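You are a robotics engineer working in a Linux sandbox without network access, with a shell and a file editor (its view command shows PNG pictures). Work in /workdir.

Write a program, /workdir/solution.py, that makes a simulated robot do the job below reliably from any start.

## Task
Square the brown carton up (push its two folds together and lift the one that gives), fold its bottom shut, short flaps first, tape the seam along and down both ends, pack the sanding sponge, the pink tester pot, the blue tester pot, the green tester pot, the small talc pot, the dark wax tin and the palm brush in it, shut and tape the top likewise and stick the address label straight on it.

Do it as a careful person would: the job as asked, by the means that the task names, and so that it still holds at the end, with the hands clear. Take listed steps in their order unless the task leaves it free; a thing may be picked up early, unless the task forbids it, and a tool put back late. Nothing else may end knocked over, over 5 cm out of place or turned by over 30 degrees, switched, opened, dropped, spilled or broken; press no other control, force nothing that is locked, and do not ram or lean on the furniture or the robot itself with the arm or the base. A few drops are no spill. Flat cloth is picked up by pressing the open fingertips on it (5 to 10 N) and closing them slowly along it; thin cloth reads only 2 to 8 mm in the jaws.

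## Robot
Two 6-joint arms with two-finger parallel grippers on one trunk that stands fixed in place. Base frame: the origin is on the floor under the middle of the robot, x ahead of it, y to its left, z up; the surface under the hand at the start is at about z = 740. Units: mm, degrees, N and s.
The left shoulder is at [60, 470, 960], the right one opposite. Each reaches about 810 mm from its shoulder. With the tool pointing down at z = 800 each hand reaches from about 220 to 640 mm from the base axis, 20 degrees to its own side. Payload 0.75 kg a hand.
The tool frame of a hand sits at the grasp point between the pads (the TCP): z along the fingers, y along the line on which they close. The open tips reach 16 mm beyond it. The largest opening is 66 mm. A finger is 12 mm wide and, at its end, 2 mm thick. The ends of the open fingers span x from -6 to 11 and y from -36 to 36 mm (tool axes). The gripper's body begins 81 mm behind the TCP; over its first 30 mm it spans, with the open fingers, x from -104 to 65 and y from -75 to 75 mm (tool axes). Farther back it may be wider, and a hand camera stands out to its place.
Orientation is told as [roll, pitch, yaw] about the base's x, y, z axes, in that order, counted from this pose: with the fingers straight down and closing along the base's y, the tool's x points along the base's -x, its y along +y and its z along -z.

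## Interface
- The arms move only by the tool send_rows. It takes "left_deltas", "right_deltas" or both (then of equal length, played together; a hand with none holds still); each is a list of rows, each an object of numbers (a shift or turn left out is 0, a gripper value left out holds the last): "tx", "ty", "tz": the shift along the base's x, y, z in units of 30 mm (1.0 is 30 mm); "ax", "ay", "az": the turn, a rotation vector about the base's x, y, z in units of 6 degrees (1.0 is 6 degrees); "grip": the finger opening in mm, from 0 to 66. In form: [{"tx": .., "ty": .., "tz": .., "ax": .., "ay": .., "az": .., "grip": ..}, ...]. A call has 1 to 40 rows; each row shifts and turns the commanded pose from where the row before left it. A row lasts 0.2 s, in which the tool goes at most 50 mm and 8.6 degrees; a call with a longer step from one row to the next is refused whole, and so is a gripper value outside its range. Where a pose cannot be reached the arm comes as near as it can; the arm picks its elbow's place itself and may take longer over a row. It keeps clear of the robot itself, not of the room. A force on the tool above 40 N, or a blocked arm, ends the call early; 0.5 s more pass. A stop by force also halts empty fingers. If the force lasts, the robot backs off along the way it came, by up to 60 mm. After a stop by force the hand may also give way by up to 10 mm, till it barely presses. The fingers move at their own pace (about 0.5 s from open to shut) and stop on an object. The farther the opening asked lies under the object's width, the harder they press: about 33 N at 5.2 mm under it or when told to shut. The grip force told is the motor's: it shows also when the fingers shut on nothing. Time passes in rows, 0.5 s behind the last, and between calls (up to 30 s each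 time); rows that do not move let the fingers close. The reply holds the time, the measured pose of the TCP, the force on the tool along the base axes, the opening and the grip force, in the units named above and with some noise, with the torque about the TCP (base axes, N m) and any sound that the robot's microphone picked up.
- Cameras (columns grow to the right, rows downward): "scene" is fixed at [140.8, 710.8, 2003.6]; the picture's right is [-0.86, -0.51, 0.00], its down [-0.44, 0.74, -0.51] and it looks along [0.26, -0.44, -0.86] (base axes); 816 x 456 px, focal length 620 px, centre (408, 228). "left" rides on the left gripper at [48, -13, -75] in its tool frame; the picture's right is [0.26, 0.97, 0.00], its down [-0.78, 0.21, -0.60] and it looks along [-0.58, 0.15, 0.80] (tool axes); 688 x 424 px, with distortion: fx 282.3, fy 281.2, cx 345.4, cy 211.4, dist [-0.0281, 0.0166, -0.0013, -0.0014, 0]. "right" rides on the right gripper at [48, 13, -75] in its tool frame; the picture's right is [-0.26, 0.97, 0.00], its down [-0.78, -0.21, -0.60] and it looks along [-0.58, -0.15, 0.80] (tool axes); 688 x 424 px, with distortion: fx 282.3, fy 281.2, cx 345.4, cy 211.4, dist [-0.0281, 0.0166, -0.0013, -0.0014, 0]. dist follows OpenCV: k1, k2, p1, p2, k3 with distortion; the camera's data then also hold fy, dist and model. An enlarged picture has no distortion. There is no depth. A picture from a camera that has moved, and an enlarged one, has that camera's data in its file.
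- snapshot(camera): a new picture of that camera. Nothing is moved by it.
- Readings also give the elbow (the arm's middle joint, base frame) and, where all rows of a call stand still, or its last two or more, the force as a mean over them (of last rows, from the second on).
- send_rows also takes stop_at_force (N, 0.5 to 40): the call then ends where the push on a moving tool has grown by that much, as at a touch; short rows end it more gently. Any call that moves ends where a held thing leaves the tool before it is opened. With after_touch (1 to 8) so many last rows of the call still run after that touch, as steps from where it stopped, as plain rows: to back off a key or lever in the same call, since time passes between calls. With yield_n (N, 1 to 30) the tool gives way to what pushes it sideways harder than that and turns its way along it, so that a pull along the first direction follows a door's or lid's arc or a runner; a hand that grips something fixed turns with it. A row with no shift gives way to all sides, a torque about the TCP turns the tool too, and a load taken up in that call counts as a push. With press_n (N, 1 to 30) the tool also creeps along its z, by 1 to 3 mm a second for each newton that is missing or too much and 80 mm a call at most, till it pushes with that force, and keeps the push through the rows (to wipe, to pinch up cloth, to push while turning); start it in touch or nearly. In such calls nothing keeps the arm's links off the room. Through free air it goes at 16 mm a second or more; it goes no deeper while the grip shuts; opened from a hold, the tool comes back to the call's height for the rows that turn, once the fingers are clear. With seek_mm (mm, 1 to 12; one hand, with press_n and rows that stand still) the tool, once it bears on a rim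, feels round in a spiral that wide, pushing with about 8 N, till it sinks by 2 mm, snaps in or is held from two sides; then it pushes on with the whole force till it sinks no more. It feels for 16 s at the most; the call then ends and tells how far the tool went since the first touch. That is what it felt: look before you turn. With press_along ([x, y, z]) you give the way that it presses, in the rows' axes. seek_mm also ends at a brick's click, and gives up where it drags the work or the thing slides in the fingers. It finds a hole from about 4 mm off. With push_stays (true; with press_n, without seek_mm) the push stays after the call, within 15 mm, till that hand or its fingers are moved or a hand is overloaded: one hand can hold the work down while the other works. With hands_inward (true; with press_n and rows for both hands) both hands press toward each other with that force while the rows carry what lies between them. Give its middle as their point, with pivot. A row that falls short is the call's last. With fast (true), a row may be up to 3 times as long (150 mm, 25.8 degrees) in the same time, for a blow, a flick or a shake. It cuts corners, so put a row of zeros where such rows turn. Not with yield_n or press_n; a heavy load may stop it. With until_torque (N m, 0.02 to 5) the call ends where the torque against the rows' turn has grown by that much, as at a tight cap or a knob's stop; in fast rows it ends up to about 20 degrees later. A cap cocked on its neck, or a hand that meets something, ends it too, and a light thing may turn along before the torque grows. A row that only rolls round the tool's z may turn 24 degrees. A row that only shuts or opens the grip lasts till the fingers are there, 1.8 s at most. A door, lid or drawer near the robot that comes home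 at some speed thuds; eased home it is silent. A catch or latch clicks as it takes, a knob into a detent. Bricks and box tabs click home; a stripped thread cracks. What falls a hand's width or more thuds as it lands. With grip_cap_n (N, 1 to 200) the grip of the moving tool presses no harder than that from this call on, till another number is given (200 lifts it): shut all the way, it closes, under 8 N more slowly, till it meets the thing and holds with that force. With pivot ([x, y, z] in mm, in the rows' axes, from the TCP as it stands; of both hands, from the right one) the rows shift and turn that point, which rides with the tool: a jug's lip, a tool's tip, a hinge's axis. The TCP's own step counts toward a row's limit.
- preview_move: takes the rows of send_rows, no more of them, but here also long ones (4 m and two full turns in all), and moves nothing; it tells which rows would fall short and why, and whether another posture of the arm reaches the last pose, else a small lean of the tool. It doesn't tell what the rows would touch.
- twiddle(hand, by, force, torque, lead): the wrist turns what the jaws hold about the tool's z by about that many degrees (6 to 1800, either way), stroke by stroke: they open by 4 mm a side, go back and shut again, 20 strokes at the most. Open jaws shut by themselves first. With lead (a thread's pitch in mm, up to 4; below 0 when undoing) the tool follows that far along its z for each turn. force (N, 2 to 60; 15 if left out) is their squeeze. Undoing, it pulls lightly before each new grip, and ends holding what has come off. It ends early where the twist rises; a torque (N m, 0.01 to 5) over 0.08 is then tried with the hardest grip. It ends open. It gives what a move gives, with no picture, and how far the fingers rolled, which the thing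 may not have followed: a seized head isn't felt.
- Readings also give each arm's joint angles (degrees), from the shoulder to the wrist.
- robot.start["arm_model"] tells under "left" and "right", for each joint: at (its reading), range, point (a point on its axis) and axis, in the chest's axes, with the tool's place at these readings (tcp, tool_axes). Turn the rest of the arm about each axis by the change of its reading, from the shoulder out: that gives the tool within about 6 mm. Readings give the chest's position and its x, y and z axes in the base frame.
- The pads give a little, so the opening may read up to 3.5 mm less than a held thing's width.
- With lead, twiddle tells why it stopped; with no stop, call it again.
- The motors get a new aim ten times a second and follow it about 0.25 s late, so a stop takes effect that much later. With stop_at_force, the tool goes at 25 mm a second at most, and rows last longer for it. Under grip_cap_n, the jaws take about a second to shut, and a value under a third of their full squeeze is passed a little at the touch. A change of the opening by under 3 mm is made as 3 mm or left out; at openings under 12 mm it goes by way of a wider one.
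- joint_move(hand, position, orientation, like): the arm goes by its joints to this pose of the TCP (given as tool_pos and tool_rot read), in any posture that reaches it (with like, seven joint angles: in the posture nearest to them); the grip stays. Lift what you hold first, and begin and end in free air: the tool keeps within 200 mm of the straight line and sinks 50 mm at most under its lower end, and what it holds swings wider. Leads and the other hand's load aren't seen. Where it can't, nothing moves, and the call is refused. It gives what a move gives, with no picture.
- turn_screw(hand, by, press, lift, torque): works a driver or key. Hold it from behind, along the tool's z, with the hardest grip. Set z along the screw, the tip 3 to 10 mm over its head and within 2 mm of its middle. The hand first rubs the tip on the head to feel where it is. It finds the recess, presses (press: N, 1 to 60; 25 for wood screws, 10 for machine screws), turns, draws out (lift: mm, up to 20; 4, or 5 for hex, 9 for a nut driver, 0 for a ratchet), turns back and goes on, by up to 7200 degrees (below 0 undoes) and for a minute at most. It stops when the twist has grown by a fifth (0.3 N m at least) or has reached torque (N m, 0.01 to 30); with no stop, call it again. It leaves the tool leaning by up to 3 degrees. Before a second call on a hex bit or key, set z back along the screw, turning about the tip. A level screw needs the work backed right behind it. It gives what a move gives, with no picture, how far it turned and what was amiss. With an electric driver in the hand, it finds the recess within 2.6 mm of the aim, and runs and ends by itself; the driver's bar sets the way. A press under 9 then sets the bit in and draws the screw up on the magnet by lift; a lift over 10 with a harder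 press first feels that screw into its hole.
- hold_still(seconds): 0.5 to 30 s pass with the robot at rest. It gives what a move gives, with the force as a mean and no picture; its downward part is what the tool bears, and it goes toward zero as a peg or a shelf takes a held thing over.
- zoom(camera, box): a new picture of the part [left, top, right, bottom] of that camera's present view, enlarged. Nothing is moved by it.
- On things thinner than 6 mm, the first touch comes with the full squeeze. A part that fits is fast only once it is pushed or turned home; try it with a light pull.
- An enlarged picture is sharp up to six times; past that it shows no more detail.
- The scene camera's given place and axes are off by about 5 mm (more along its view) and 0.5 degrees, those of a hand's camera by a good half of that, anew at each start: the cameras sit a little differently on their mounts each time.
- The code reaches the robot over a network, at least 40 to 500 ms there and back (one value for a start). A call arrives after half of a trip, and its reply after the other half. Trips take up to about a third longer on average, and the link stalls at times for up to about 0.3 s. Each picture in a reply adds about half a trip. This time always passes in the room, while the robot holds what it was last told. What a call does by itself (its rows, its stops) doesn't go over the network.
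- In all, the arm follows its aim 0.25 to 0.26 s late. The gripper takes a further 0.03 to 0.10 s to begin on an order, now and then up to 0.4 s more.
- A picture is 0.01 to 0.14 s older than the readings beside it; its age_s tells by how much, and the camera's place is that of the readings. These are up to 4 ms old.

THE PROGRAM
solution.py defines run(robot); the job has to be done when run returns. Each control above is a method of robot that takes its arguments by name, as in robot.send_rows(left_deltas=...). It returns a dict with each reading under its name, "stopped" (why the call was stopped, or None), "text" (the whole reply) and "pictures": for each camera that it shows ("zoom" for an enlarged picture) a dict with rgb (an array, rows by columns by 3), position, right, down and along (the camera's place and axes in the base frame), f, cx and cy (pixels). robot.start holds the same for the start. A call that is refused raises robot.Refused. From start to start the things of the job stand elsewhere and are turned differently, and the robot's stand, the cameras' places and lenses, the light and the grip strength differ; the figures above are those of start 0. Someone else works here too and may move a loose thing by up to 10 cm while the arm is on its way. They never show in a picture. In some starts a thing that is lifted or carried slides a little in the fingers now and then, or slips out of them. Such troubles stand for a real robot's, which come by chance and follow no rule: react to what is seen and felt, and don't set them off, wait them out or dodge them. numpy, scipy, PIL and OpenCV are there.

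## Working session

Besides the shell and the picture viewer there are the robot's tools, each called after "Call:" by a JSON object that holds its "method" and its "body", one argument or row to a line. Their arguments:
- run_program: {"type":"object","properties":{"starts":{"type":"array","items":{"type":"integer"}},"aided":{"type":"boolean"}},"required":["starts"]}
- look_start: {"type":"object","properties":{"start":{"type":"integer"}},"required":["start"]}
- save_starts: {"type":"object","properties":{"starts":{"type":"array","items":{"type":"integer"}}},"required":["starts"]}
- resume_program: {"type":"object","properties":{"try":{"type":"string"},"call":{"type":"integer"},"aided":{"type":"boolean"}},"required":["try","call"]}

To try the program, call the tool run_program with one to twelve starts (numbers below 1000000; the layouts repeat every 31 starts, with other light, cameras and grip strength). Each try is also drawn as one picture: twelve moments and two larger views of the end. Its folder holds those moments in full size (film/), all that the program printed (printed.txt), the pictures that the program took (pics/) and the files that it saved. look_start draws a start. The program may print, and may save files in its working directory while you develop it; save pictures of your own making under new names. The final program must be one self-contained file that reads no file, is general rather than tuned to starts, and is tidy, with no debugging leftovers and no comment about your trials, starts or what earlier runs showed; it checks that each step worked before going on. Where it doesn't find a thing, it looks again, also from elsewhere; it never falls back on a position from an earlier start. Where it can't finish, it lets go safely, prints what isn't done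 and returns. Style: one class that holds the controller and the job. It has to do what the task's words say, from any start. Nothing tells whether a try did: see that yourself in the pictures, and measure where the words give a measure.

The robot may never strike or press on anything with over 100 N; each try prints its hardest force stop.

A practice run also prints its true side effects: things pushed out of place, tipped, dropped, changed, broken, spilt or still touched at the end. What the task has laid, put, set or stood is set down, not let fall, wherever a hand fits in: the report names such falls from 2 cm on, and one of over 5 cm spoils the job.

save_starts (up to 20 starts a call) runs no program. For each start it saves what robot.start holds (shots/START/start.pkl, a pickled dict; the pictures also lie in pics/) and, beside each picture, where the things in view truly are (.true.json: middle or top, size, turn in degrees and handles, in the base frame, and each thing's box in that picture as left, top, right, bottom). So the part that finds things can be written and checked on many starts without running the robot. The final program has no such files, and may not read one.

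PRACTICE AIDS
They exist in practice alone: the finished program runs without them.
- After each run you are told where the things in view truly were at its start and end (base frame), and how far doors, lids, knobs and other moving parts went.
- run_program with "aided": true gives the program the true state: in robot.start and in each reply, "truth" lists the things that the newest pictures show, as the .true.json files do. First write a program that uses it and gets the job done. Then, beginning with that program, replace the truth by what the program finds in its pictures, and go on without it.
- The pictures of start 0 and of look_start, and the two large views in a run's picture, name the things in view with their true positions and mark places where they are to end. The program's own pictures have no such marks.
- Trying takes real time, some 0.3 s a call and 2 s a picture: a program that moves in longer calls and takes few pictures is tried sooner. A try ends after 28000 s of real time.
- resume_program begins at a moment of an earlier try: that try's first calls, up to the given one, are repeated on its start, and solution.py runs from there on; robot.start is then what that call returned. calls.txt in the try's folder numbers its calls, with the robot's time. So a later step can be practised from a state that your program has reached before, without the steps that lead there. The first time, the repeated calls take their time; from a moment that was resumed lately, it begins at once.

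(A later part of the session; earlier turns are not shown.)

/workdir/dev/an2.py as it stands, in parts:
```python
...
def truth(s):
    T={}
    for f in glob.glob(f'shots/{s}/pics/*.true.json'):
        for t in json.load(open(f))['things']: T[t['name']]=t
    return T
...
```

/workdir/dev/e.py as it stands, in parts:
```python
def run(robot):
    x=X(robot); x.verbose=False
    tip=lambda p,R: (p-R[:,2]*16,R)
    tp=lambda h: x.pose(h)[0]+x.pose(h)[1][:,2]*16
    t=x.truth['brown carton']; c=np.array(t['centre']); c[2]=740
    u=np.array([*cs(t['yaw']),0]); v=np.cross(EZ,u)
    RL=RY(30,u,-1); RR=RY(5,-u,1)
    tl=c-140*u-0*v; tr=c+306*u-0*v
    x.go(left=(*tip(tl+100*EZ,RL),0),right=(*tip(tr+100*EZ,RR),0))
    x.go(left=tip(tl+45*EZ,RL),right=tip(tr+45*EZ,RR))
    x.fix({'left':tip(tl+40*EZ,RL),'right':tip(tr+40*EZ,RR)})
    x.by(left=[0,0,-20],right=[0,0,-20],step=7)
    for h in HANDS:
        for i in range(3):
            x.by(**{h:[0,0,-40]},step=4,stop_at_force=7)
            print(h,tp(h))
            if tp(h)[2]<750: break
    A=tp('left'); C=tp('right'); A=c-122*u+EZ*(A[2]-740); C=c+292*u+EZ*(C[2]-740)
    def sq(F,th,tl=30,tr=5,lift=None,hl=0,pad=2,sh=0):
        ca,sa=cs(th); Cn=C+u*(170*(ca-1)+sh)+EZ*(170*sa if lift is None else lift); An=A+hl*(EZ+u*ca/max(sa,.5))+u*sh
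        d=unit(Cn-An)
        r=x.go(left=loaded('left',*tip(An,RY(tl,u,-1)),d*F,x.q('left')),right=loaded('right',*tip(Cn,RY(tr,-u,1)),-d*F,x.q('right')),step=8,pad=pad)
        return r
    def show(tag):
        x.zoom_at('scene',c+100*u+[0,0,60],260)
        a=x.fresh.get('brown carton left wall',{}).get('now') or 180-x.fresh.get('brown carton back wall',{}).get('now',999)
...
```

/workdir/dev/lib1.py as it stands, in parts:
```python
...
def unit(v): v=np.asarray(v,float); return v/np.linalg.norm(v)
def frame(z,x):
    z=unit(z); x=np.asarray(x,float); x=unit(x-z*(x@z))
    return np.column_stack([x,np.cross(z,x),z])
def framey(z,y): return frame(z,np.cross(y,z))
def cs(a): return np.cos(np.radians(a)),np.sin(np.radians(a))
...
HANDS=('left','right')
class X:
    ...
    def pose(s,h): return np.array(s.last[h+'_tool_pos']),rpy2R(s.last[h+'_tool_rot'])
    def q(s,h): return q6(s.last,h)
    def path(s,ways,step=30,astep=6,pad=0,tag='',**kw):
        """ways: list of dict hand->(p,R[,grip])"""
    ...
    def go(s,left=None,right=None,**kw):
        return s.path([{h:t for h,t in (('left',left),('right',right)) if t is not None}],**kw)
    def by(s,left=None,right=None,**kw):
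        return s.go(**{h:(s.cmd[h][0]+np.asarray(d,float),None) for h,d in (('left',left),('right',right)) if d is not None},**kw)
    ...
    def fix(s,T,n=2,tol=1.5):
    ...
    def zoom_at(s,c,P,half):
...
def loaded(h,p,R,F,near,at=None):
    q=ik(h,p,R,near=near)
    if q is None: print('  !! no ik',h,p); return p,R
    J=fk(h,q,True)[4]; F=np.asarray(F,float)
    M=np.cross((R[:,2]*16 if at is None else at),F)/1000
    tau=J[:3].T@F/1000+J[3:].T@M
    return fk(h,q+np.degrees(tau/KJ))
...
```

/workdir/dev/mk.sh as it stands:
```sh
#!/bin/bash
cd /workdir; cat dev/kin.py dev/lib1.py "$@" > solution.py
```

View /workdir/runs/013_start9/film.png

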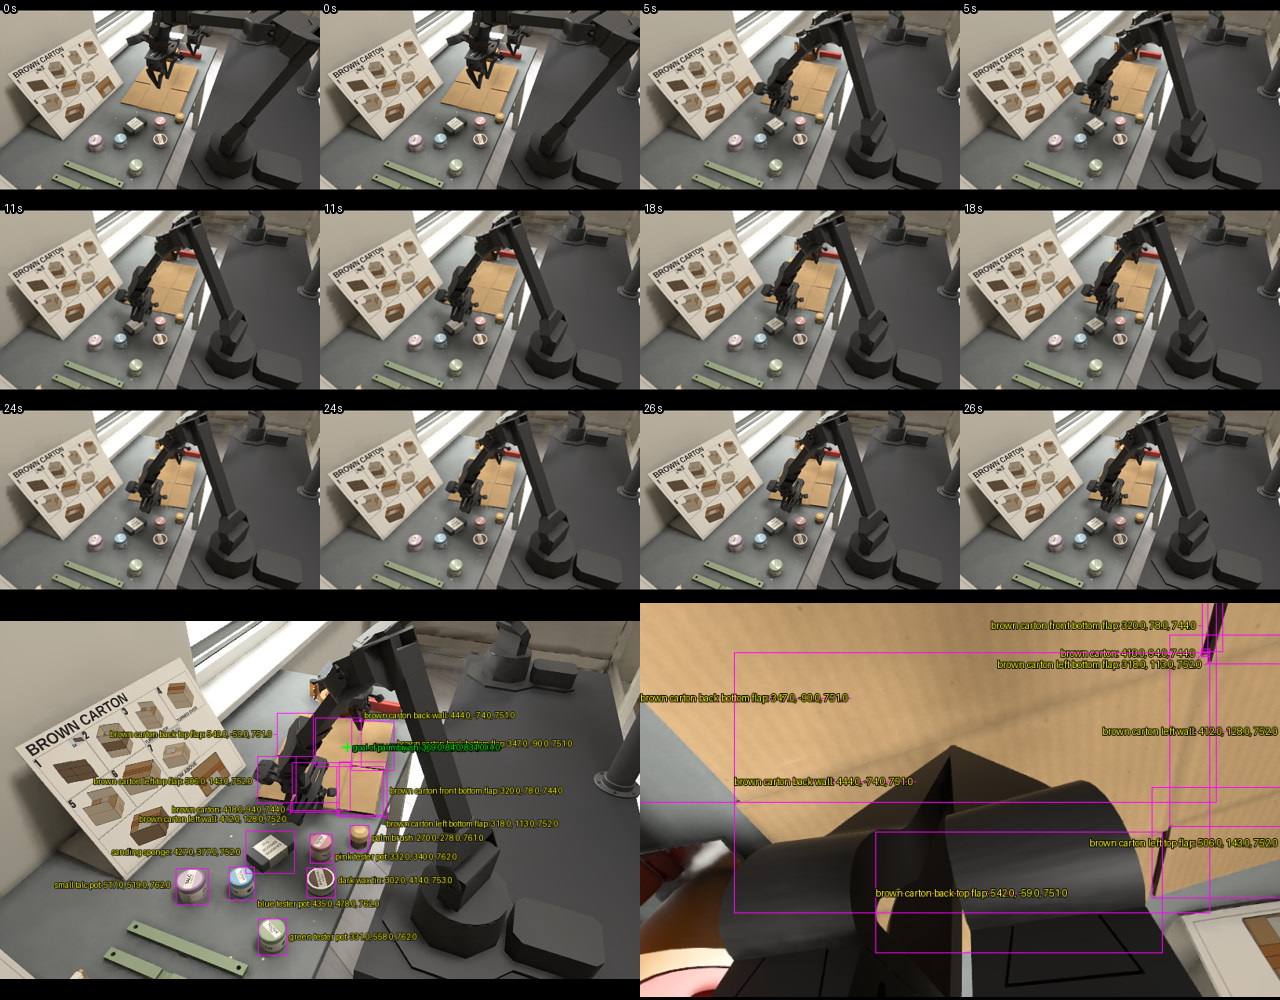

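```bash
cd /workdir; cat dev/an2.py | head -40; cat dev/mont.py; python3 - <<'EOF'
import json,glob
t=json.load(open(sorted(glob.glob('shots/3/pics/*scene.true.json'))[0]))
for e in (t if isinstance(t,list) else t.get('things',t)): print(e)
EOF
```

```text
import sys,pickle,json,cv2,glob; sys.path.insert(0,'dev')
import numpy as np
def proj(c,P):
    d=P-c['position']; z=d@c['along']
    return np.stack([c['cx']+c['f']*(d@c['right'])/z,c['cy']+c['f']*(d@c['down'])/z],-1)
def ortho(c,z,x0,x1,y0,y1,res=2):
    xs=np.arange(x1,x0,-res); ys=np.arange(y1,y0,-res)
    P=np.stack(np.broadcast_arrays(xs[:,None],ys[None,:],z),-1).astype(float)
    uv=proj(c,P).astype(np.float32)
    return cv2.remap(c['rgb'],uv[...,0],uv[...,1],cv2.INTER_LINEAR)
def truth(s):
    T={}
    for f in glob.glob(f'shots/{s}/pics/*.true.json'):
        for t in json.load(open(f))['things']: T[t['name']]=t
    return T
if __name__=='__main__':
  ims=[]
  for s in range(20):
    st=pickle.load(open(f'shots/{s}/start.pkl','rb')); T=truth(s)
    i=T['brown carton inside']; a=np.radians(i['yaw']); u=np.array([np.cos(a),np.sin(a)]); v=np.array([-u[1],u[0]])
    c=np.array(i['top'][:2])+49.5*v
    im=ortho(st['pictures']['scene'],742.,100,760,-620,660,3.2)
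    L=T['address label']['centre']
    out=f"{s:2d} c {c.round()} yaw {i['yaw']} c-L {(c-L[:2]).round()} "
    for k,t in T.items():
        if 'size' in t and 'centre' in t and t['centre'][2]<770 and 'carton' not in k and ('pot' in k or 'tin' in k or 'brush' in k or 'sponge' in k or 'gun' in k):
            d=np.array(t['centre'][:2])-c; U,V=d@u,d@v
            if U>-215 or 'gun' in k: out+=f" {k.split()[-1]}({U:.0f},{V:.0f})"+(f"y{t['yaw']}" if 'gun' in k else '')
    print(out)
    cv2.putText(im,str(s),(5,20),0,0.7,(255,255,0),2); ims.append(im)
  M=np.vstack([np.hstack(ims[i:i+4]) for i in range(0,20,4)])
  cv2.imwrite('tmp/m.png',M[...,::-1])
import sys
from PIL import Image, ImageDraw
def mont(files,out,cols=2,w=None):
    ims=[Image.open(f).convert('RGB') for f in files]
    if w: ims=[i.resize((w,int(i.height*w/i.width)),Image.LANCZOS) for i in ims]
    W=max(i.width for i in ims); H=max(i.height for i in ims)
    rows=(len(ims)+cols-1)//cols
    M=Image.new('RGB',(W*cols,H*rows))
    d=ImageDraw.Draw(M)
    for k,i in enumerate(ims):
        M.paste(i,((k%cols)*W,(k//cols)*H)); 
        d.rectangle([(k%cols)*W,(k//cols)*H,(k%cols)*W+100,(k//cols)*H+12],fill=(0,0,0))
        d.text(((k%cols)*W+2,(k//cols)*H),files[k].split('/')[-1],fill=(255,255,0))
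    M.save(out)
if __name__=='__main__':
    a=sys.argv[1:]; cols=2; w=None
    while a[0].startswith('-'):
        if a[0]=='-c': cols=int(a[1])
        if a[0]=='-w': w=int(a[1])
        a=a[2:]
    mont(a,'/workdir/tmp/m.png',cols,w)
{'name': 'brown carton', 'centre': [418.0, 109.0, 742.0], 'size': [240.0, 111.0, 4.0], 'yaw': -86.0, 'tilt': 0, 'foot_top_z': [740.0, 743.0]}
{'name': 'sanding sponge', 'centre': [488.0, 319.0, 752.0], 'size': [90.0, 50.0, 25.0], 'yaw': -6.0, 'tilt': 0, 'foot_top_z': [740.0, 765.0], 'box': [360, 165, 395, 195]}
{'name': 'brown carton inside', 'top': [369.0, 105.0, 828.0], 'size': [228.0, 158.0], 'yaw': -86.0}
{'name': 'pink tester pot', 'centre': [324.0, 516.0, 762.0], 'size': [44.0, 44.0, 44.0], 'yaw': 64.0, 'tilt': 0, 'foot_top_z': [740.0, 784.0], 'box': [277, 153, 296, 175]}
{'name': 'blue tester pot', 'centre': [363.0, 295.0, 762.0], 'size': [44.0, 44.0, 44.0], 'yaw': 177.0, 'tilt': 0, 'foot_top_z': [740.0, 784.0], 'box': [336, 193, 355, 217]}
{'name': 'green tester pot', 'centre': [240.0, 81.0, 762.0], 'size': [44.0, 44.0, 44.0], 'yaw': 88.0, 'tilt': 0, 'foot_top_z': [740.0, 784.0], 'box': [345, 274, 366, 300]}
{'name': 'small talc pot', 'centre': [275.0, 312.0, 762.0], 'size': [52.0, 52.0, 44.0], 'yaw': -33.0, 'tilt': 0, 'foot_top_z': [740.0, 784.0], 'box': [301, 205, 324, 231]}
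{'name': 'dark wax tin', 'centre': [332.0, 414.0, 753.0], 'size': [54.0, 54.0, 26.0], 'yaw': -13.0, 'tilt': 0, 'foot_top_z': [740.0, 766.0], 'box': [299, 176, 321, 197]}
{'name': 'palm brush', 'centre': [534.0, 476.0, 761.0], 'size': [38.0, 38.0, 43.0], 'yaw': 103.0, 'tilt': 0, 'foot_top_z': [740.0, 783.0], 'box': [351, 131, 365, 149]}
{'name': 'address label', 'centre': [471.0, -411.0, 815.0], 'size': [76.0, 114.0, 0.0], 'yaw': -90.0, 'tilt': 0, 'foot_top_z': [814.0, 816.0], 'box': [572, 348, 644, 416]}
{'name': 'brown carton back bottom flap', 'centre': [333.0, -68.0, 752.0], 'handles': [[301.0, -109.0, 752.0]], 'moves': 'turns', 'axis': [0.08, -1.0, 0.0], 'pivot': [376.0, -64.0, 752.0], 'now': 0.0, 'shut_open': [90.0, 0.0], 'box': [380, 268, 458, 320]}
{'name': 'brown carton back wall', 'centre': [431.0, -60.0, 752.0], 'moves': 'turns', 'axis': [-1.0, -0.08, 0.0], 'pivot': [441.0, -180.0, 750.0], 'now': 178.0, 'shut_open': [90.0, 0.0], 'box': [406, 249, 518, 331]}
{'name': 'brown carton front bottom flap', 'centre': [320.0, 102.0, 742.0], 'handles': [[282.0, 138.0, 742.0]], 'moves': 'turns', 'axis': [-0.08, 1.0, 0.0], 'pivot': [363.0, 105.0, 742.0], 'now': 0.0, 'shut_open': [90.0, 0.0], 'box': [333, 247, 405, 311]}
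{'name': 'brown carton left bottom flap', 'centre': [321.0, 137.0, 749.0], 'handles': [[288.0, 107.0, 750.0]], 'moves': 'turns', 'axis': [0.08, -1.0, 0.03], 'pivot': [364.0, 140.0, 749.0], 'now': 0.0, 'shut_open': [90.0, 0.0], 'box': [334, 227, 407, 288]}
{'name': 'brown carton left wall', 'centre': [415.0, 144.0, 749.0], 'moves': 'turns', 'axis': [-1.0, -0.08, 0.0], 'pivot': [422.0, 59.0, 750.0], 'now': 2.0, 'shut_open': [90.0, 0.0], 'box': [360, 210, 421, 266]}
{'name': 'brown carton back top flap', 'centre': [530.0, -53.0, 752.0], 'handles': [[565.0, -50.0, 752.0]], 'moves': 'turns', 'axis': [-0.08, 1.0, 0.0], 'pivot': [487.0, -56.0, 752.0], 'now': 0.0, 'shut_open': [90.0, 0.0], 'box': [448, 222, 541, 302]}
```

```bash
cd /workdir; cat > dev/lay.py <<'EOF'
import sys; sys.path.insert(0,'dev')
from an2 import *
S=0.33
ims=[]
for s in range(20):
    T=truth(s); im=np.full((230,450,3),255,np.uint8)
    px=lambda p:(int((700-p[1])*S),int((800-p[0])*S))
    def poly(P,col,t=1): cv2.polylines(im,[np.array([px(p) for p in P])],True,col,t)
    i=T['brown carton inside']; a=np.radians(i['yaw']); u=np.array([np.cos(a),np.sin(a)]); v=np.array([-u[1],u[0]])
    c=np.array(i['top'][:2])+49.5*v; L=np.array(T['address label']['centre'][:2])
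    poly([c+u*a+v*b for a,b in ((-120,-141),(290,-141),(290,141),(-120,141))],(30,100,180))
    poly([c+u*a+v*b for a,b in ((-120,-56),(290,-56),(290,56),(-120,56))],(30,100,180))
    poly([L+d for d in ((-57,-38),(57,-38),(57,38),(-57,38))],(0,0,0))
    cv2.circle(im,px(L+(-41,140)),int(58*S),(0,120,255),1); poly([L+(-215,114),L+(-90,114)],(0,0,255),5); cv2.circle(im,px(L+(77,93)),5,(0,0,0),1)
    poly([(L[0]-290,700),(L[0]-290,-660)],(120,120,120)); poly([(165,700),(165,-660)],(0,0,0),2)
    poly([(L[0]+100,L[1]+490),(L[0]+100,L[1]+900)],(0,160,0))
    for p in ((60,470),(60,-470)): cv2.circle(im,px(p),int(600*S),(220,220,220),1)
    n=0
    for k,t in T.items():
        if any(w in k for w in('pot','tin','brush','sponge')):
            n+=1
            p=np.array(t['centre'][:2])
            if 'sponge' in k:
                a=np.radians(t['yaw']); e=np.array([np.cos(a),np.sin(a)]); f=np.array([-e[1],e[0]])
                poly([p+e*a+f*b for a,b in ((-45,-25),(45,-25),(45,25),(-45,25))],(90,90,90),2)
            else: cv2.circle(im,px(p),int(t['size'][0]/2*S),(200,0,200),-1)
    cv2.putText(im,f"{s} n={n} c={c.round()}",(2,12),0,0.4,(0,0,0),1); cv2.rectangle(im,(0,0),(449,229),(0,0,0),1)
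    ims.append(im)
cv2.imwrite('tmp/m.png',np.vstack([np.hstack(ims[i:i+4]) for i in range(0,20,4)]))
EOF
python3 dev/lay.py
```

```text
(no output)
```

View /workdir/tmp/m.png

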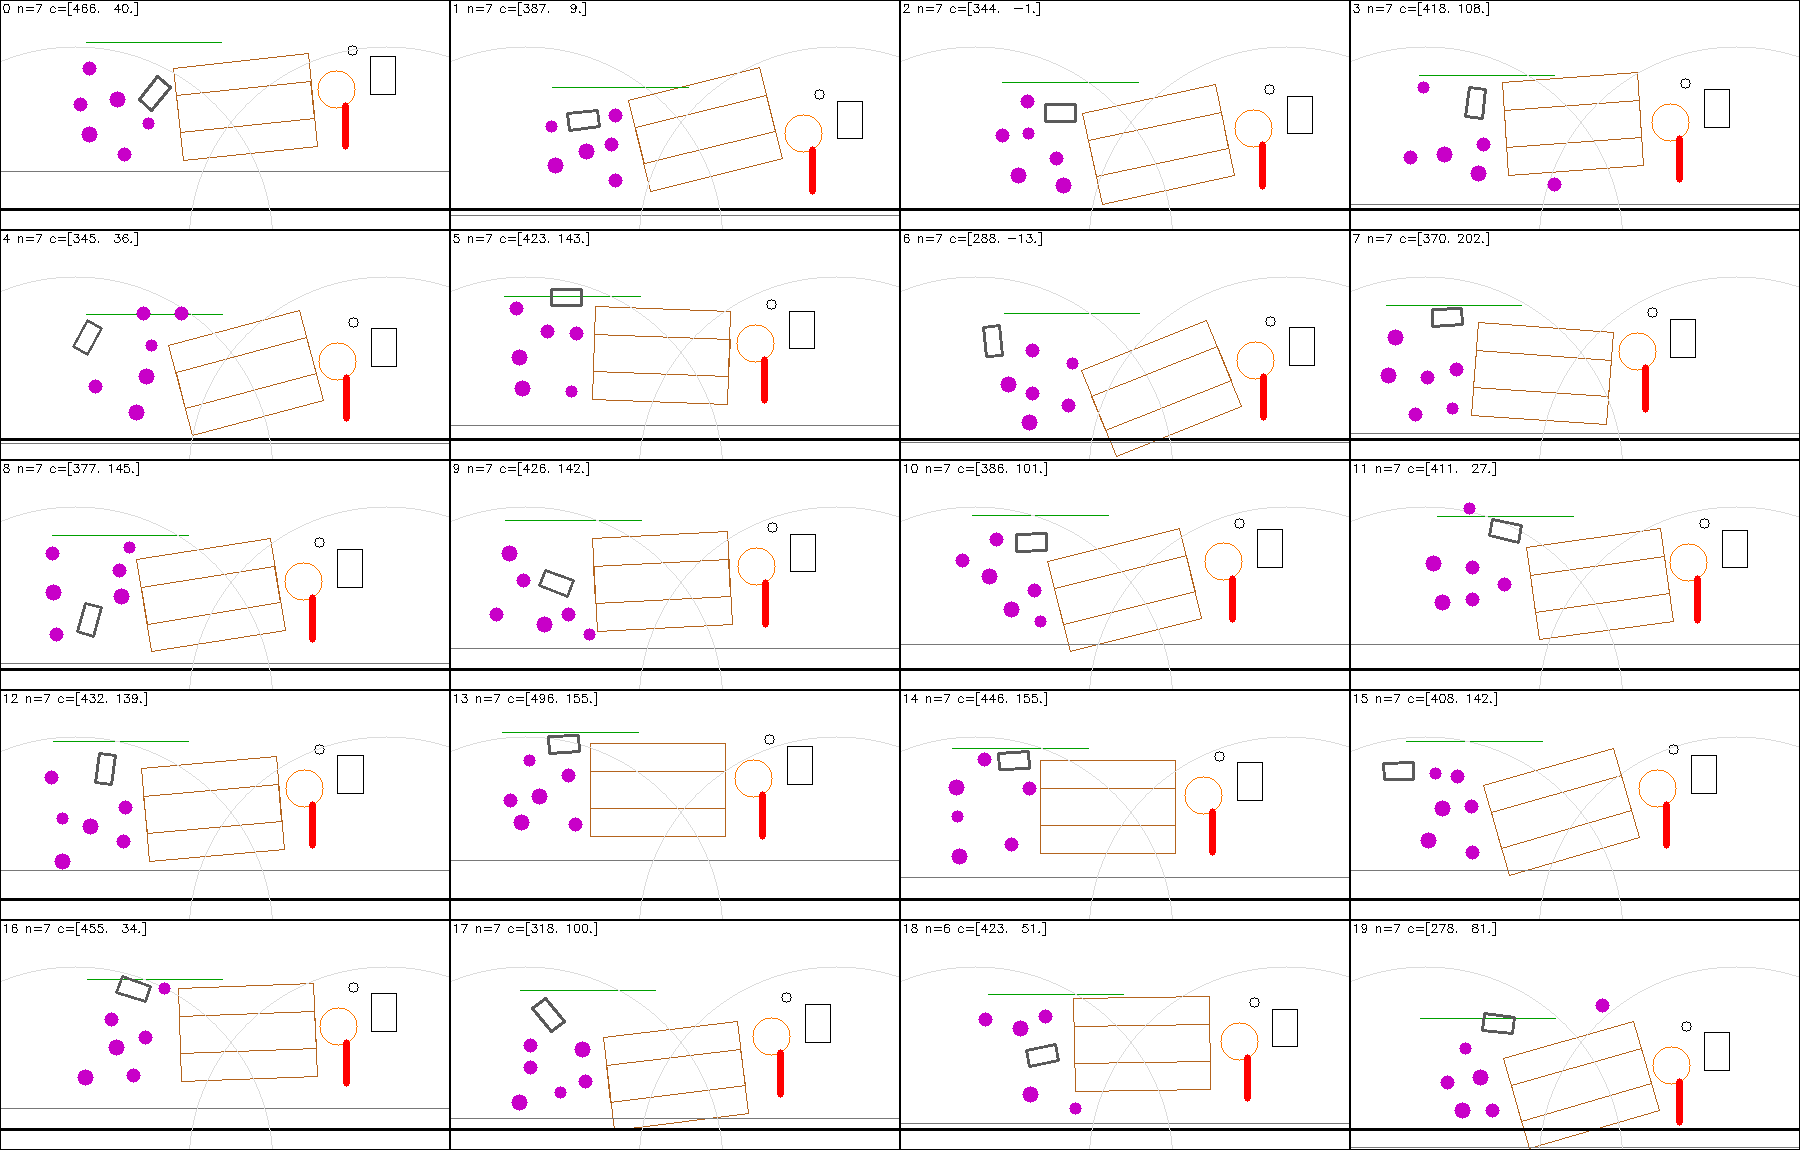

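```bash
cd /workdir; sed -i 's/tl=c-140\*u-0\*v; tr=c+306\*u-0\*v/tl=c-140*u-25*v; tr=c+308*u-30*v/; s/A=c-122\*u+EZ/A=c-122*u-25*v+EZ/; s/C=c+292\*u+EZ/C=c+292*u-30*v+EZ/' dev/e.py; dev/mk.sh dev/sq.py dev/e.py
```

```text
(no output)
```

Call:
{"method": "run_program", "body": {
  "starts": [9],
  "aided": true
}}

```text
start 9: the program ran to its end; ended at 45 s after 35 calls; force stops 0; side effects: none; picture: runs/014_start9/film.png
truly, at the start (base frame, mm): brown carton middle [427.0, 141.0, 742.0], turned -87.0 degrees; sanding sponge middle [427.0, 377.0, 752.0], turned 69.0 degrees; brown carton inside top [377.0, 139.0, 828.0], turned -87.0 degrees; pink tester pot middle [332.0, 340.0, 762.0], turned -96.0 degrees; blue tester pot middle [435.0, 478.0, 762.0], turned 137.0 degrees; green tester pot middle [331.0, 558.0, 762.0], turned 155.0 degrees; small talc pot middle [517.0, 519.0, 762.0], turned -69.0 degrees; dark wax tin middle [302.0, 414.0, 753.0], turned -56.0 degrees; palm brush middle [270.0, 278.0, 761.0], turned 70.0 degrees; address label middle [518.0, -369.0, 815.0], turned -87.0 degrees; brown carton back bottom flap middle [337.0, -34.0, 752.0], turned to 0.0 degrees (shut 90.0, open 0.0); brown carton front bottom flap middle [328.0, 136.0, 742.0], turned to 0.0 degrees (shut 90.0, open 0.0); brown carton left bottom flap middle [330.0, 171.0, 749.0], turned to 0.0 degrees (shut 90.0, open 0.0); brown carton back wall middle [436.0, -28.0, 752.0], turned to 178.0 degrees (shut 90.0, open 0.0); brown carton left wall middle [425.0, 176.0, 749.0], turned to 2.0 degrees (shut 90.0, open 0.0); brown carton back top flap middle [534.0, -23.0, 752.0], turned to 0.0 degrees (shut 90.0, open 0.0)
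truly, at the end (base frame, mm): brown carton middle [431.0, 12.0, 742.0], turned -88.0 degrees; sanding sponge middle [427.0, 377.0, 752.0], turned 69.0 degrees; brown carton inside top [381.0, 10.0, 828.0], turned -88.0 degrees; pink tester pot middle [332.0, 340.0, 762.0], turned -96.0 degrees; blue tester pot middle [435.0, 478.0, 762.0], turned 137.0 degrees; green tester pot middle [331.0, 558.0, 762.0], turned 155.0 degrees; small talc pot middle [517.0, 519.0, 762.0], turned -69.0 degrees; dark wax tin middle [302.0, 414.0, 753.0], turned -56.0 degrees; palm brush middle [270.0, 278.0, 761.0], turned 70.0 degrees; address label middle [518.0, -369.0, 815.0], turned -87.0 degrees; brown carton left wall middle [429.0, 75.0, 807.0], turned to 47.2 degrees (shut 90.0, open 0.0); brown carton left bottom flap middle [334.0, 72.0, 807.0], turned to 0.0 degrees (shut 90.0, open 0.0); brown carton back wall middle [434.0, -104.0, 870.0], turned to 132.8 degrees (shut 90.0, open 0.0); brown carton back bottom flap middle [336.0, -107.0, 870.0], turned to 0.0 degrees (shut 90.0, open 0.0); brown carton front bottom flap middle [332.0, 9.0, 742.0], turned to 0.5 degrees (shut 90.0, open 0.0); brown carton right wall middle [436.0, -167.0, 805.0], turned to 47.2 degrees (shut 90.0, open 0.0)
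truly, parts that move: brown carton back bottom flap turns from 90 (shut) to 0 (open) degrees: 0 at the start, 0 to 0 on the way, 0 at the end; brown carton front bottom flap turns from 90 (shut) to 0 (open) degrees: 0 at the start, 0 to 0.5 on the way, 0.5 at the end; brown carton left bottom flap turns from 90 (shut) to 0 (open) degrees: 0 at the start, 0 to 0 on the way, 0 at the end; brown carton back wall turns from 90 (shut) to 0 (open) degrees: 178 at the start, 66.2 to 178 on the way, 132.8 at the end; brown carton left wall turns from 90 (shut) to 0 (open) degrees: 2 at the start, 2 to 113.8 on the way, 47.2 at the end; brown carton back top flap turns from 90 (shut) to 0 (open) degrees: 0 at the start, 0 to 0 on the way, 0 at the end; brown carton right bottom flap turns from 90 (shut) to 0 (open) degrees: -0 at the start, -0 to -0 on the way, -0 at the end; brown carton right wall turns from 90 (shut) to 0 (open) degrees: 33.4 at the start, 33.4 to 113.8 on the way, 47.2 at the end
left [391.8 280.9 742.1]
right [ 414.  -167.2  739.9]
18 ang 2.0 [424.0, 136.0, 745.0] 2 L [-121.3  -27.5  743.8] R [294.9 -35.8 753.8] [-4.1, 18.6, 3.7] [5.2, -13.9, -6.0] 
22 ang 6.1 [424.0, 136.0, 742.0] 0 L [-121.1  -27.2  743.8] R [294.6 -36.2 754.6] [-4.0, 21.3, 5.4] [3.4, -15.8, -7.1] 
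(18, 14) ang 10.7 [425.0, 135.0, 742.0] 0 L [-120.8  -27.   743.8] R [292.9 -35.5 768.2] [-2.3, 17.8, 3.0] [2.0, -16.9, -5.5] 
(12, 22) ang 18.6 [425.0, 132.0, 742.0] 0 L [-118.7  -26.1  744.6] R [289.8 -36.  790.9] [-5.7, 12.8, 2.3] [1.5, -10.8, -6.7] 
(8, 35) ang 33.4 [429.0, 121.0, 742.0] 0 L [-108.3  -22.9  743.5] R [281.6 -32.  830.2] [-3.1, 11.7, 4.5] [7.7, 0.0, -1.1] 
(6, 50) ang 49.6 [432.0, 92.0, 742.0] 0 L [-79.6 -21.5 743.1] R [281.8 -27.1 866.3] [-5.3, 10.9, 3.4] [8.0, -0.3, 2.4] 
(5, 70) ang 74.5 [430.0, 47.0, 743.0] 1 L [-36.2 -26.3 743.6] R [265.  -32.3 891.5] [-5.2, 6.0, 3.1] [0.4, -2.9, -1.2] 
(5, 90) ang 94.4 [427.0, 18.0, 748.0] 2 L [ -8.6 -26.9 745.4] R [231.2 -34.6 908. ] [-2.8, 3.2, 3.4] [-6.6, -7.1, 1.3] 
(5, 102) ang 113.8 [433.0, -1.0, 748.0] 3 L [-13.2 -21.6 745.4] R [200.8 -30.7 904. ] [-2.0, 5.0, 2.6] [-6.1, -10.4, 2.5] 
back ang 102.4 [430.0, -3.0, 742.0] 0 L [ -6.2 -28.8 745.5] R [225.9 -36.7 910.1] [-3.2, 1.4, 2.7] [7.1, 6.6, 1.2] 
free ang 47.2 [431.0, 12.0, 742.0] 0 L [ -5.9 -28.6 745.7] R [287.4 -35.1 946.7] [-2.9, 1.1, 2.7] [9.5, 5.2, -2.5] 
later ang 47.2 [431.0, 12.0, 742.0] 0 L [ -5.9 -28.6 745.7] R [287.4 -35.1 946.7] [-2.9, 1.1, 2.7] [9.5, 5.2, -2.5] 
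 >>  ([431.0, 12.0, 742.0], -88.0, 0) {'back b': 0.0, 'back wall': 132.8, 'front b': 0.5, 'left b': 0.0, 'left wall': 47.2, 'right wall': 47.2}
```

```bash
cd /workdir; cat runs/014_start9/calls.txt | cut -c1-100; python3 dev/mont.py -c 3 -w 600 $(ls runs/014_start9/pics/*zoom.png | tail -9)
```

```text
1 2.4 s send_rows
2 3.5 s send_rows
3 4.3 s send_rows
4 5.2 s send_rows
5 6.4 s send_rows
6 8.3 s send_rows
7 10.6 s send_rows
8 12.2 s send_rows
9 13.7 s send_rows
10 15.1 s send_rows
11 17.4 s send_rows
12 17.5 s zoom
13 19.5 s send_rows
14 19.6 s zoom
15 21.1 s send_rows
16 21.3 s zoom
17 23.0 s send_rows
18 23.1 s zoom
19 25.3 s send_rows
20 25.4 s zoom
21 27.4 s send_rows
22 27.5 s zoom
23 29.5 s send_rows
24 29.6 s zoom
25 31.6 s send_rows
26 31.7 s zoom
27 33.8 s send_rows
28 34.0 s zoom
29 35.7 s send_rows
30 35.8 s zoom
31 38.2 s send_rows
32 38.3 s zoom
33 44.0 s hold_still
34 44.2 s zoom
35 44.4 s snapshot
```

View /workdir/tmp/m.png

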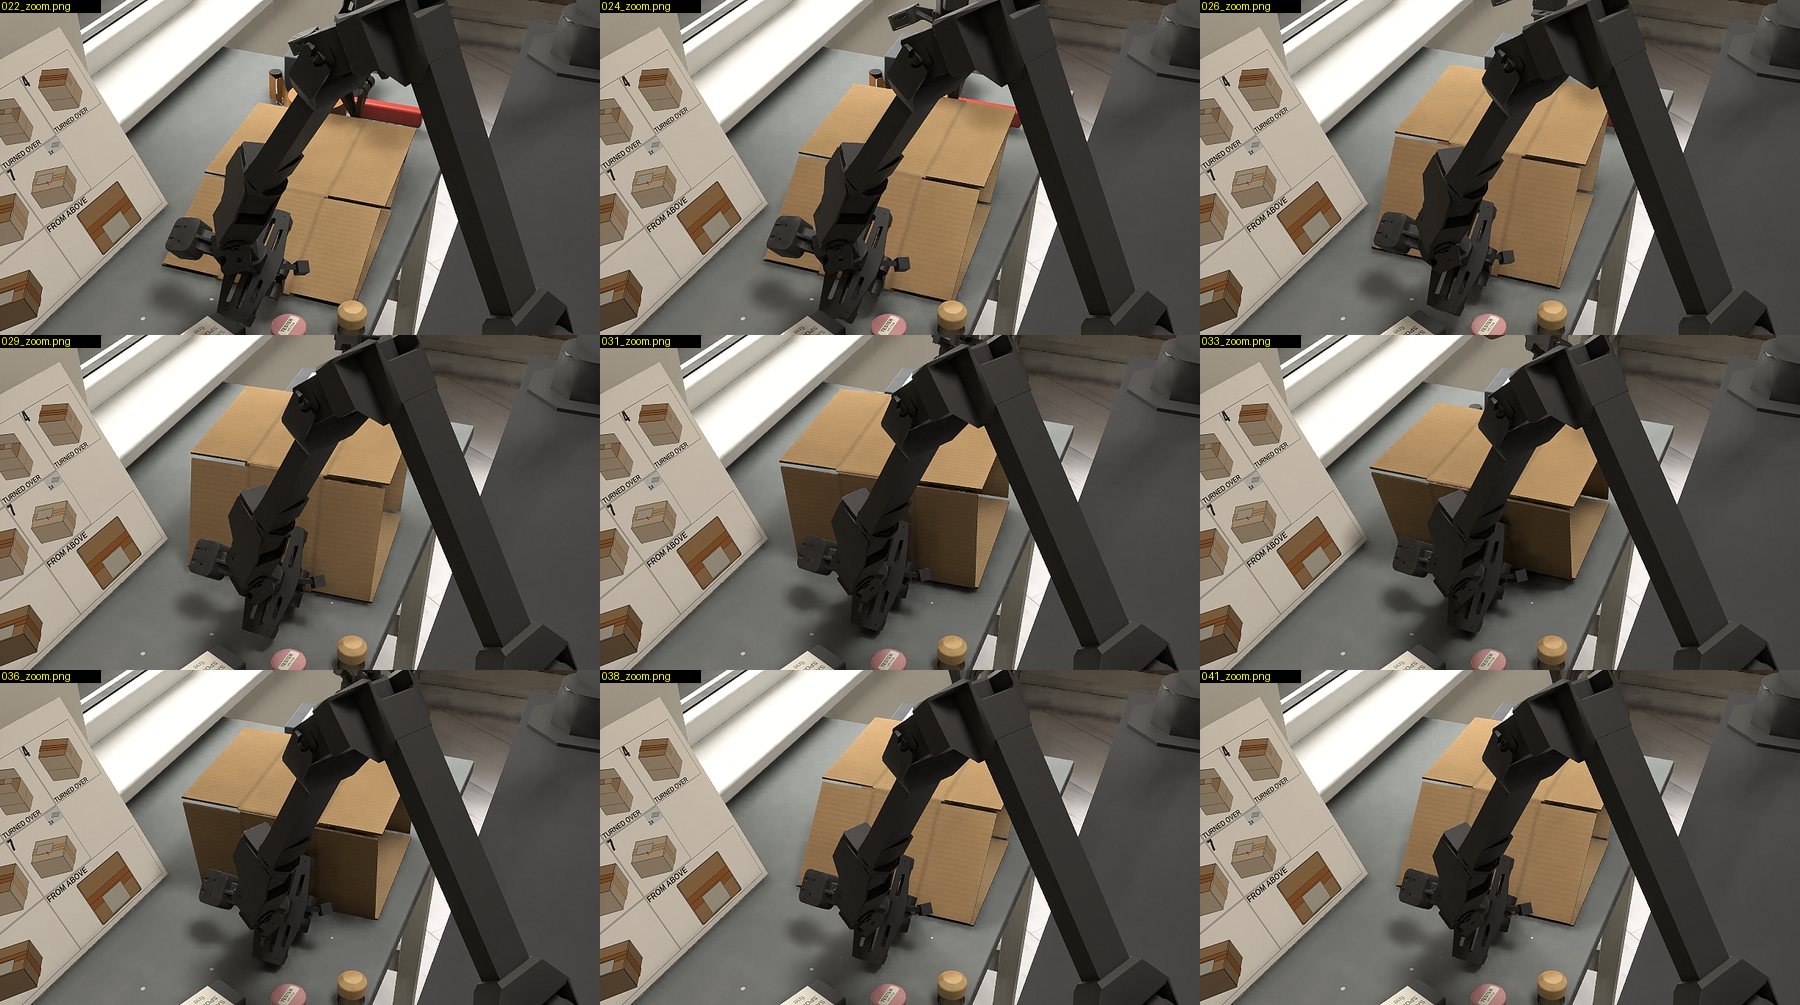

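```bash
cd /workdir; cat > dev/sq.py <<'EOF'
def RY(tilt,d,sg):
    a,b=cs(tilt); return framey(-EZ*a+d*b,sg*d)
def wall(x):
    f=x.fresh
    for k,g in (('left',lambda a:a),('right',lambda a:a),('back',lambda a:180-a)):
        if f'brown carton {k} wall' in f: return g(f[f'brown carton {k} wall']['now'])
def square(x,over=135,hold=0,V=-30):
    tip=lambda p,R,y=0: (p-R[:,2]*16-R[:,1]*y,R)
    tp=lambda h,y=0: x.pose(h)[0]+x.pose(h)[1]@[0,y,16]
    t=x.truth['brown carton']; c=np.array(t['centre']); c[2]=740
    u=np.array([*cs(t['yaw']),0]); v=np.cross(EZ,u)
    RL=RY(30,u,-1); RR=RY(18,-u,1); Y=-33
    tl=c-140*u+V*v; tr=c+306*u+V*v
    x.go(left=(*tip(tl+100*EZ,RL),0),right=(*tip(tr+100*EZ,RR,Y),66))
    x.go(left=tip(tl+45*EZ,RL),right=tip(tr+45*EZ,RR,Y))
    x.fix({'left':tip(tl+40*EZ,RL),'right':tip(tr+40*EZ,RR,Y)})
    x.by(left=[0,0,-20],right=[0,0,-20],step=7)
    for h in HANDS:
        x.by(**{h:[0,0,-40]},step=4,stop_at_force=7)
    A=tp('left'); C=tp('right',Y); print(A,C); A=c-122*u+V*v+EZ*(A[2]-740); C=c+292*u+V*v+EZ*(C[2]-740)
    def sq(F,th,tl=30,tr=18,lift=None,pad=2,sh=0,left=True,dz=0,**kw):
        ca,sa=cs(th); Cn=C+u*(170*(ca-1)+sh)+EZ*(dz+(170*sa if lift is None else lift)); An=A+u*sh
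        d=unit(Cn-An)
        return x.go(left=loaded('left',*tip(An,RY(tl,u,-1)),d*F,x.q('left')) if left is True else left,right=loaded('right',*tip(Cn,RY(tr,-u,1),Y),-d*F,x.q('right')),step=8,pad=pad)
    def show(tag):
        x.zoom_at('scene',c+100*u+[0,0,60],260)
        a=wall(x); b=x.fresh.get('brown carton',{})
        l,r=tp('left'),tp('right',Y)
        print(tag,'ang',a,b.get('centre'),b.get('tilt'),'L',np.array([(l-c)@u,(l-c)@v,l[2]]),'R',np.array([(r-c)@u,(r-c)@v,r[2]]),(x.last.get('stopped') or '')[:60])
        return a
    sq(0,0); sq(6,0); sq(12,0)
    for F in (18,22,25,28):
        sq(F,0,lift=25,pad=4)
        if show(F)>4: break
    else: return
    for F,th,tl_,tr_,sh in ((18,14,30,18,0),(12,22,30,18,5),(7,35,32,18,20),(4,50,38,18,50),(2,70,45,18,85),(2,90,50,18,110)):
        sq(F,th,tl_,tr_,sh=sh)
        if th>40: show((F,th))
    sq(2,100,50,18,sh=110,dz=-12); show(100)
    x.by(left=-u*60+EZ*30,step=15); show('left off')
    x.by(left=-u*110+EZ*100)
    for th in (110,120,over):
        sq(0,th,sh=110,left=None,dz=-12); show(th)
    if hold: x.r.hold_still(seconds=hold)
    for th in (120,105,90):
        sq(0,th,sh=110,left=None,dz=-6); show(th)
    sq(0,80,sh=110,left=None,dz=0); show(80)
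    x.by(right=u*40+EZ*30,step=6); show('free')
    x.r.hold_still(seconds=5); show('later')
EOF
cat > dev/e.py <<'EOF'
def run(robot):
    x=X(robot); x.verbose=False
    square(x)
EOF
dev/mk.sh dev/sq.py dev/e.py
```

```text
(no output)
```

Call:
{"method": "run_program", "body": {
  "starts": [9],
  "aided": true
}}

```text
start 9: the program ran to its end; ended at 23 s after 18 calls; force stops 0; side effects: kit carton is still touched; kit carton right is still touched; kit carton left is still touched; picture: runs/015_start9/film.png
truly, at the start (base frame, mm): brown carton middle [427.0, 141.0, 742.0], turned -87.0 degrees; sanding sponge middle [427.0, 377.0, 752.0], turned 69.0 degrees; brown carton inside top [377.0, 139.0, 828.0], turned -87.0 degrees; pink tester pot middle [332.0, 340.0, 762.0], turned -96.0 degrees; blue tester pot middle [435.0, 478.0, 762.0], turned 137.0 degrees; green tester pot middle [331.0, 558.0, 762.0], turned 155.0 degrees; small talc pot middle [517.0, 519.0, 762.0], turned -69.0 degrees; dark wax tin middle [302.0, 414.0, 753.0], turned -56.0 degrees; palm brush middle [270.0, 278.0, 761.0], turned 70.0 degrees; address label middle [518.0, -369.0, 815.0], turned -87.0 degrees; brown carton back bottom flap middle [337.0, -34.0, 752.0], turned to 0.0 degrees (shut 90.0, open 0.0); brown carton front bottom flap middle [328.0, 136.0, 742.0], turned to 0.0 degrees (shut 90.0, open 0.0); brown carton left bottom flap middle [330.0, 171.0, 749.0], turned to 0.0 degrees (shut 90.0, open 0.0); brown carton back wall middle [436.0, -28.0, 752.0], turned to 178.0 degrees (shut 90.0, open 0.0); brown carton left wall middle [425.0, 176.0, 749.0], turned to 2.0 degrees (shut 90.0, open 0.0); brown carton back top flap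 middle [534.0, -23.0, 752.0], turned to 0.0 degrees (shut 90.0, open 0.0)
truly, at the end (base frame, mm): brown carton middle [426.0, 134.0, 746.0], turned -87.0 degrees; sanding sponge middle [427.0, 377.0, 752.0], turned 69.0 degrees; brown carton inside top [376.0, 133.0, 833.0], turned -87.0 degrees; pink tester pot middle [332.0, 340.0, 762.0], turned -96.0 degrees; blue tester pot middle [435.0, 478.0, 762.0], turned 137.0 degrees; green tester pot middle [331.0, 558.0, 762.0], turned 155.0 degrees; small talc pot middle [517.0, 519.0, 762.0], turned -69.0 degrees; dark wax tin middle [302.0, 414.0, 753.0], turned -56.0 degrees; palm brush middle [270.0, 278.0, 761.0], turned 70.0 degrees; brown carton left wall middle [424.0, 169.0, 752.0], turned to 2.0 degrees (shut 90.0, open 0.0); brown carton back wall middle [436.0, -35.0, 761.0], turned to 178.0 degrees (shut 90.0, open 0.0); brown carton left bottom flap middle [329.0, 163.0, 752.0], turned to 0.0 degrees (shut 90.0, open 0.0); brown carton back bottom flap middle [337.0, -41.0, 761.0], turned to 0.0 degrees (shut 90.0, open 0.0); red tape gun middle [460.0, -226.0, 769.0], turned 2.0 degrees; brown carton front bottom flap middle [327.0, 128.0, 746.0], turned to 0.0 degrees (shut 90.0, open 0.0); brown carton left top flap middle [518.0, 175.0, 751.0], turned to 0.0 degrees (shut 90.0, open 0.0)
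truly, parts that move: brown carton back bottom flap turns from 90 (shut) to 0 (open) degrees: 0 at the start, 0 to 0 on the way, 0 at the end; brown carton front bottom flap turns from 90 (shut) to 0 (open) degrees: 0 at the start, 0 to 0 on the way, 0 at the end; brown carton left bottom flap turns from 90 (shut) to 0 (open) degrees: 0 at the start, 0 to 0 on the way, 0 at the end; brown carton back wall turns from 90 (shut) to 0 (open) degrees: 178 at the start, 178 to 178 on the way, 178 at the end; brown carton left wall turns from 90 (shut) to 0 (open) degrees: 2 at the start, 2 to 2 on the way, 2 at the end; brown carton back top flap turns from 90 (shut) to 0 (open) degrees: 0 at the start, 0 to 0 on the way, 0 at the end; brown carton left top flap turns from 90 (shut) to 0 (open) degrees: 0 at the start, 0 to 0 on the way, 0 at the end
[387.5 279.4 742. ] [ 413.5 -166.2  740.4]
18 ang 2.0 [424.0, 133.0, 745.0] 1 L [-119.7  -32.8  743.4] R [294.1 -38.1 753.6] 
22 ang 2.0 [425.0, 134.0, 746.0] 2 L [-119.   -31.7  744. ] R [293.6 -37.5 755.1] 
25 ang 2.0 [425.0, 134.0, 746.0] 2 L [-119.   -31.2  743.9] R [293.3 -37.2 755.6] 
28 ang 2.0 [426.0, 134.0, 746.0] 2 L [-118.8  -31.2  744. ] R [293.1 -36.9 755.8]
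```

```bash
cd /workdir; cat > dev/e.py <<'EOF'
def RX(tilt,d,sg):
    a,b=cs(tilt); return frame(-EZ*a+d*b,sg*d)
def run(robot):
    x=X(robot); x.verbose=False
    tip=lambda p,R: (p-R[:,2]*16,R)
    tp=lambda h: x.pose(h)[0]+x.pose(h)[1][:,2]*16
    c0=np.array(x.truth['brown carton']['centre']); c0[2]=740
    for cf in ((30,3,'y',5,0),(30,3,'y',30,3),(40,0,'y',5,0),(30,3,'x',17,0),(30,3,'x',24,0)):
        t=x.truth['brown carton']; c=np.array(t['centre']); c[2]=740
        u=np.array([*cs(t['yaw']),0]); v=np.cross(EZ,u); V=-35
        RL=RY(cf[0],u,-1); RR=RY(cf[3],-u,1) if cf[2]=='y' else RX(cf[3],-u,-1)
        tl=c-140*u+V*v; tr=c+310*u+V*v
        x.go(left=(*tip(tl+100*EZ,RL),20),right=(*tip(tr+100*EZ,RR),20))
        x.go(left=(*tip(tl+45*EZ,RL),cf[1]),right=(*tip(tr+45*EZ,RR),cf[4]))
        x.fix({'left':tip(tl+40*EZ,RL),'right':tip(tr+40*EZ,RR)})
        x.by(left=[0,0,-20],right=[0,0,-20],step=7)
        for h in HANDS: x.by(**{h:[0,0,-40]},step=4,stop_at_force=7)
        A=tp('left'); C=tp('right'); out=f'{cf} z {A[2]:.0f} {C[2]:.0f}:'
        A=c-122*u+V*v+EZ*(A[2]-740); C=c+292*u+V*v+EZ*(C[2]-740)
        def sq(F,dz,pad=2):
            return x.go(left=loaded('left',*tip(A,RL),u*F,x.q('left')),right=loaded('right',*tip(C+EZ*dz,RR),-u*F,x.q('right')),step=8,pad=pad)
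        sq(0,0); sq(7,0)
        for F in (9,12,15,18,22,26):
            sq(F,25,3)
            x.zoom_at('scene',c+80*u,220); a=wall(x); out+=f' {F}:{a}'
            if a>4: break
        print(out,x.last['left_finger_gap'],x.last['right_finger_gap'],x.last['left_contact_force'])
        sq(9,-2); sq(0,-2)
        x.by(left=-u*22,right=u*22,step=8,pad=1)
        x.by(left=[0,0,80],right=[0,0,80])
        x.zoom_at('scene',c+80*u,220); print(x.truth['brown carton']['centre'],wall(x))
EOF
dev/mk.sh dev/sq.py dev/e.py
```

```text
(no output)
```

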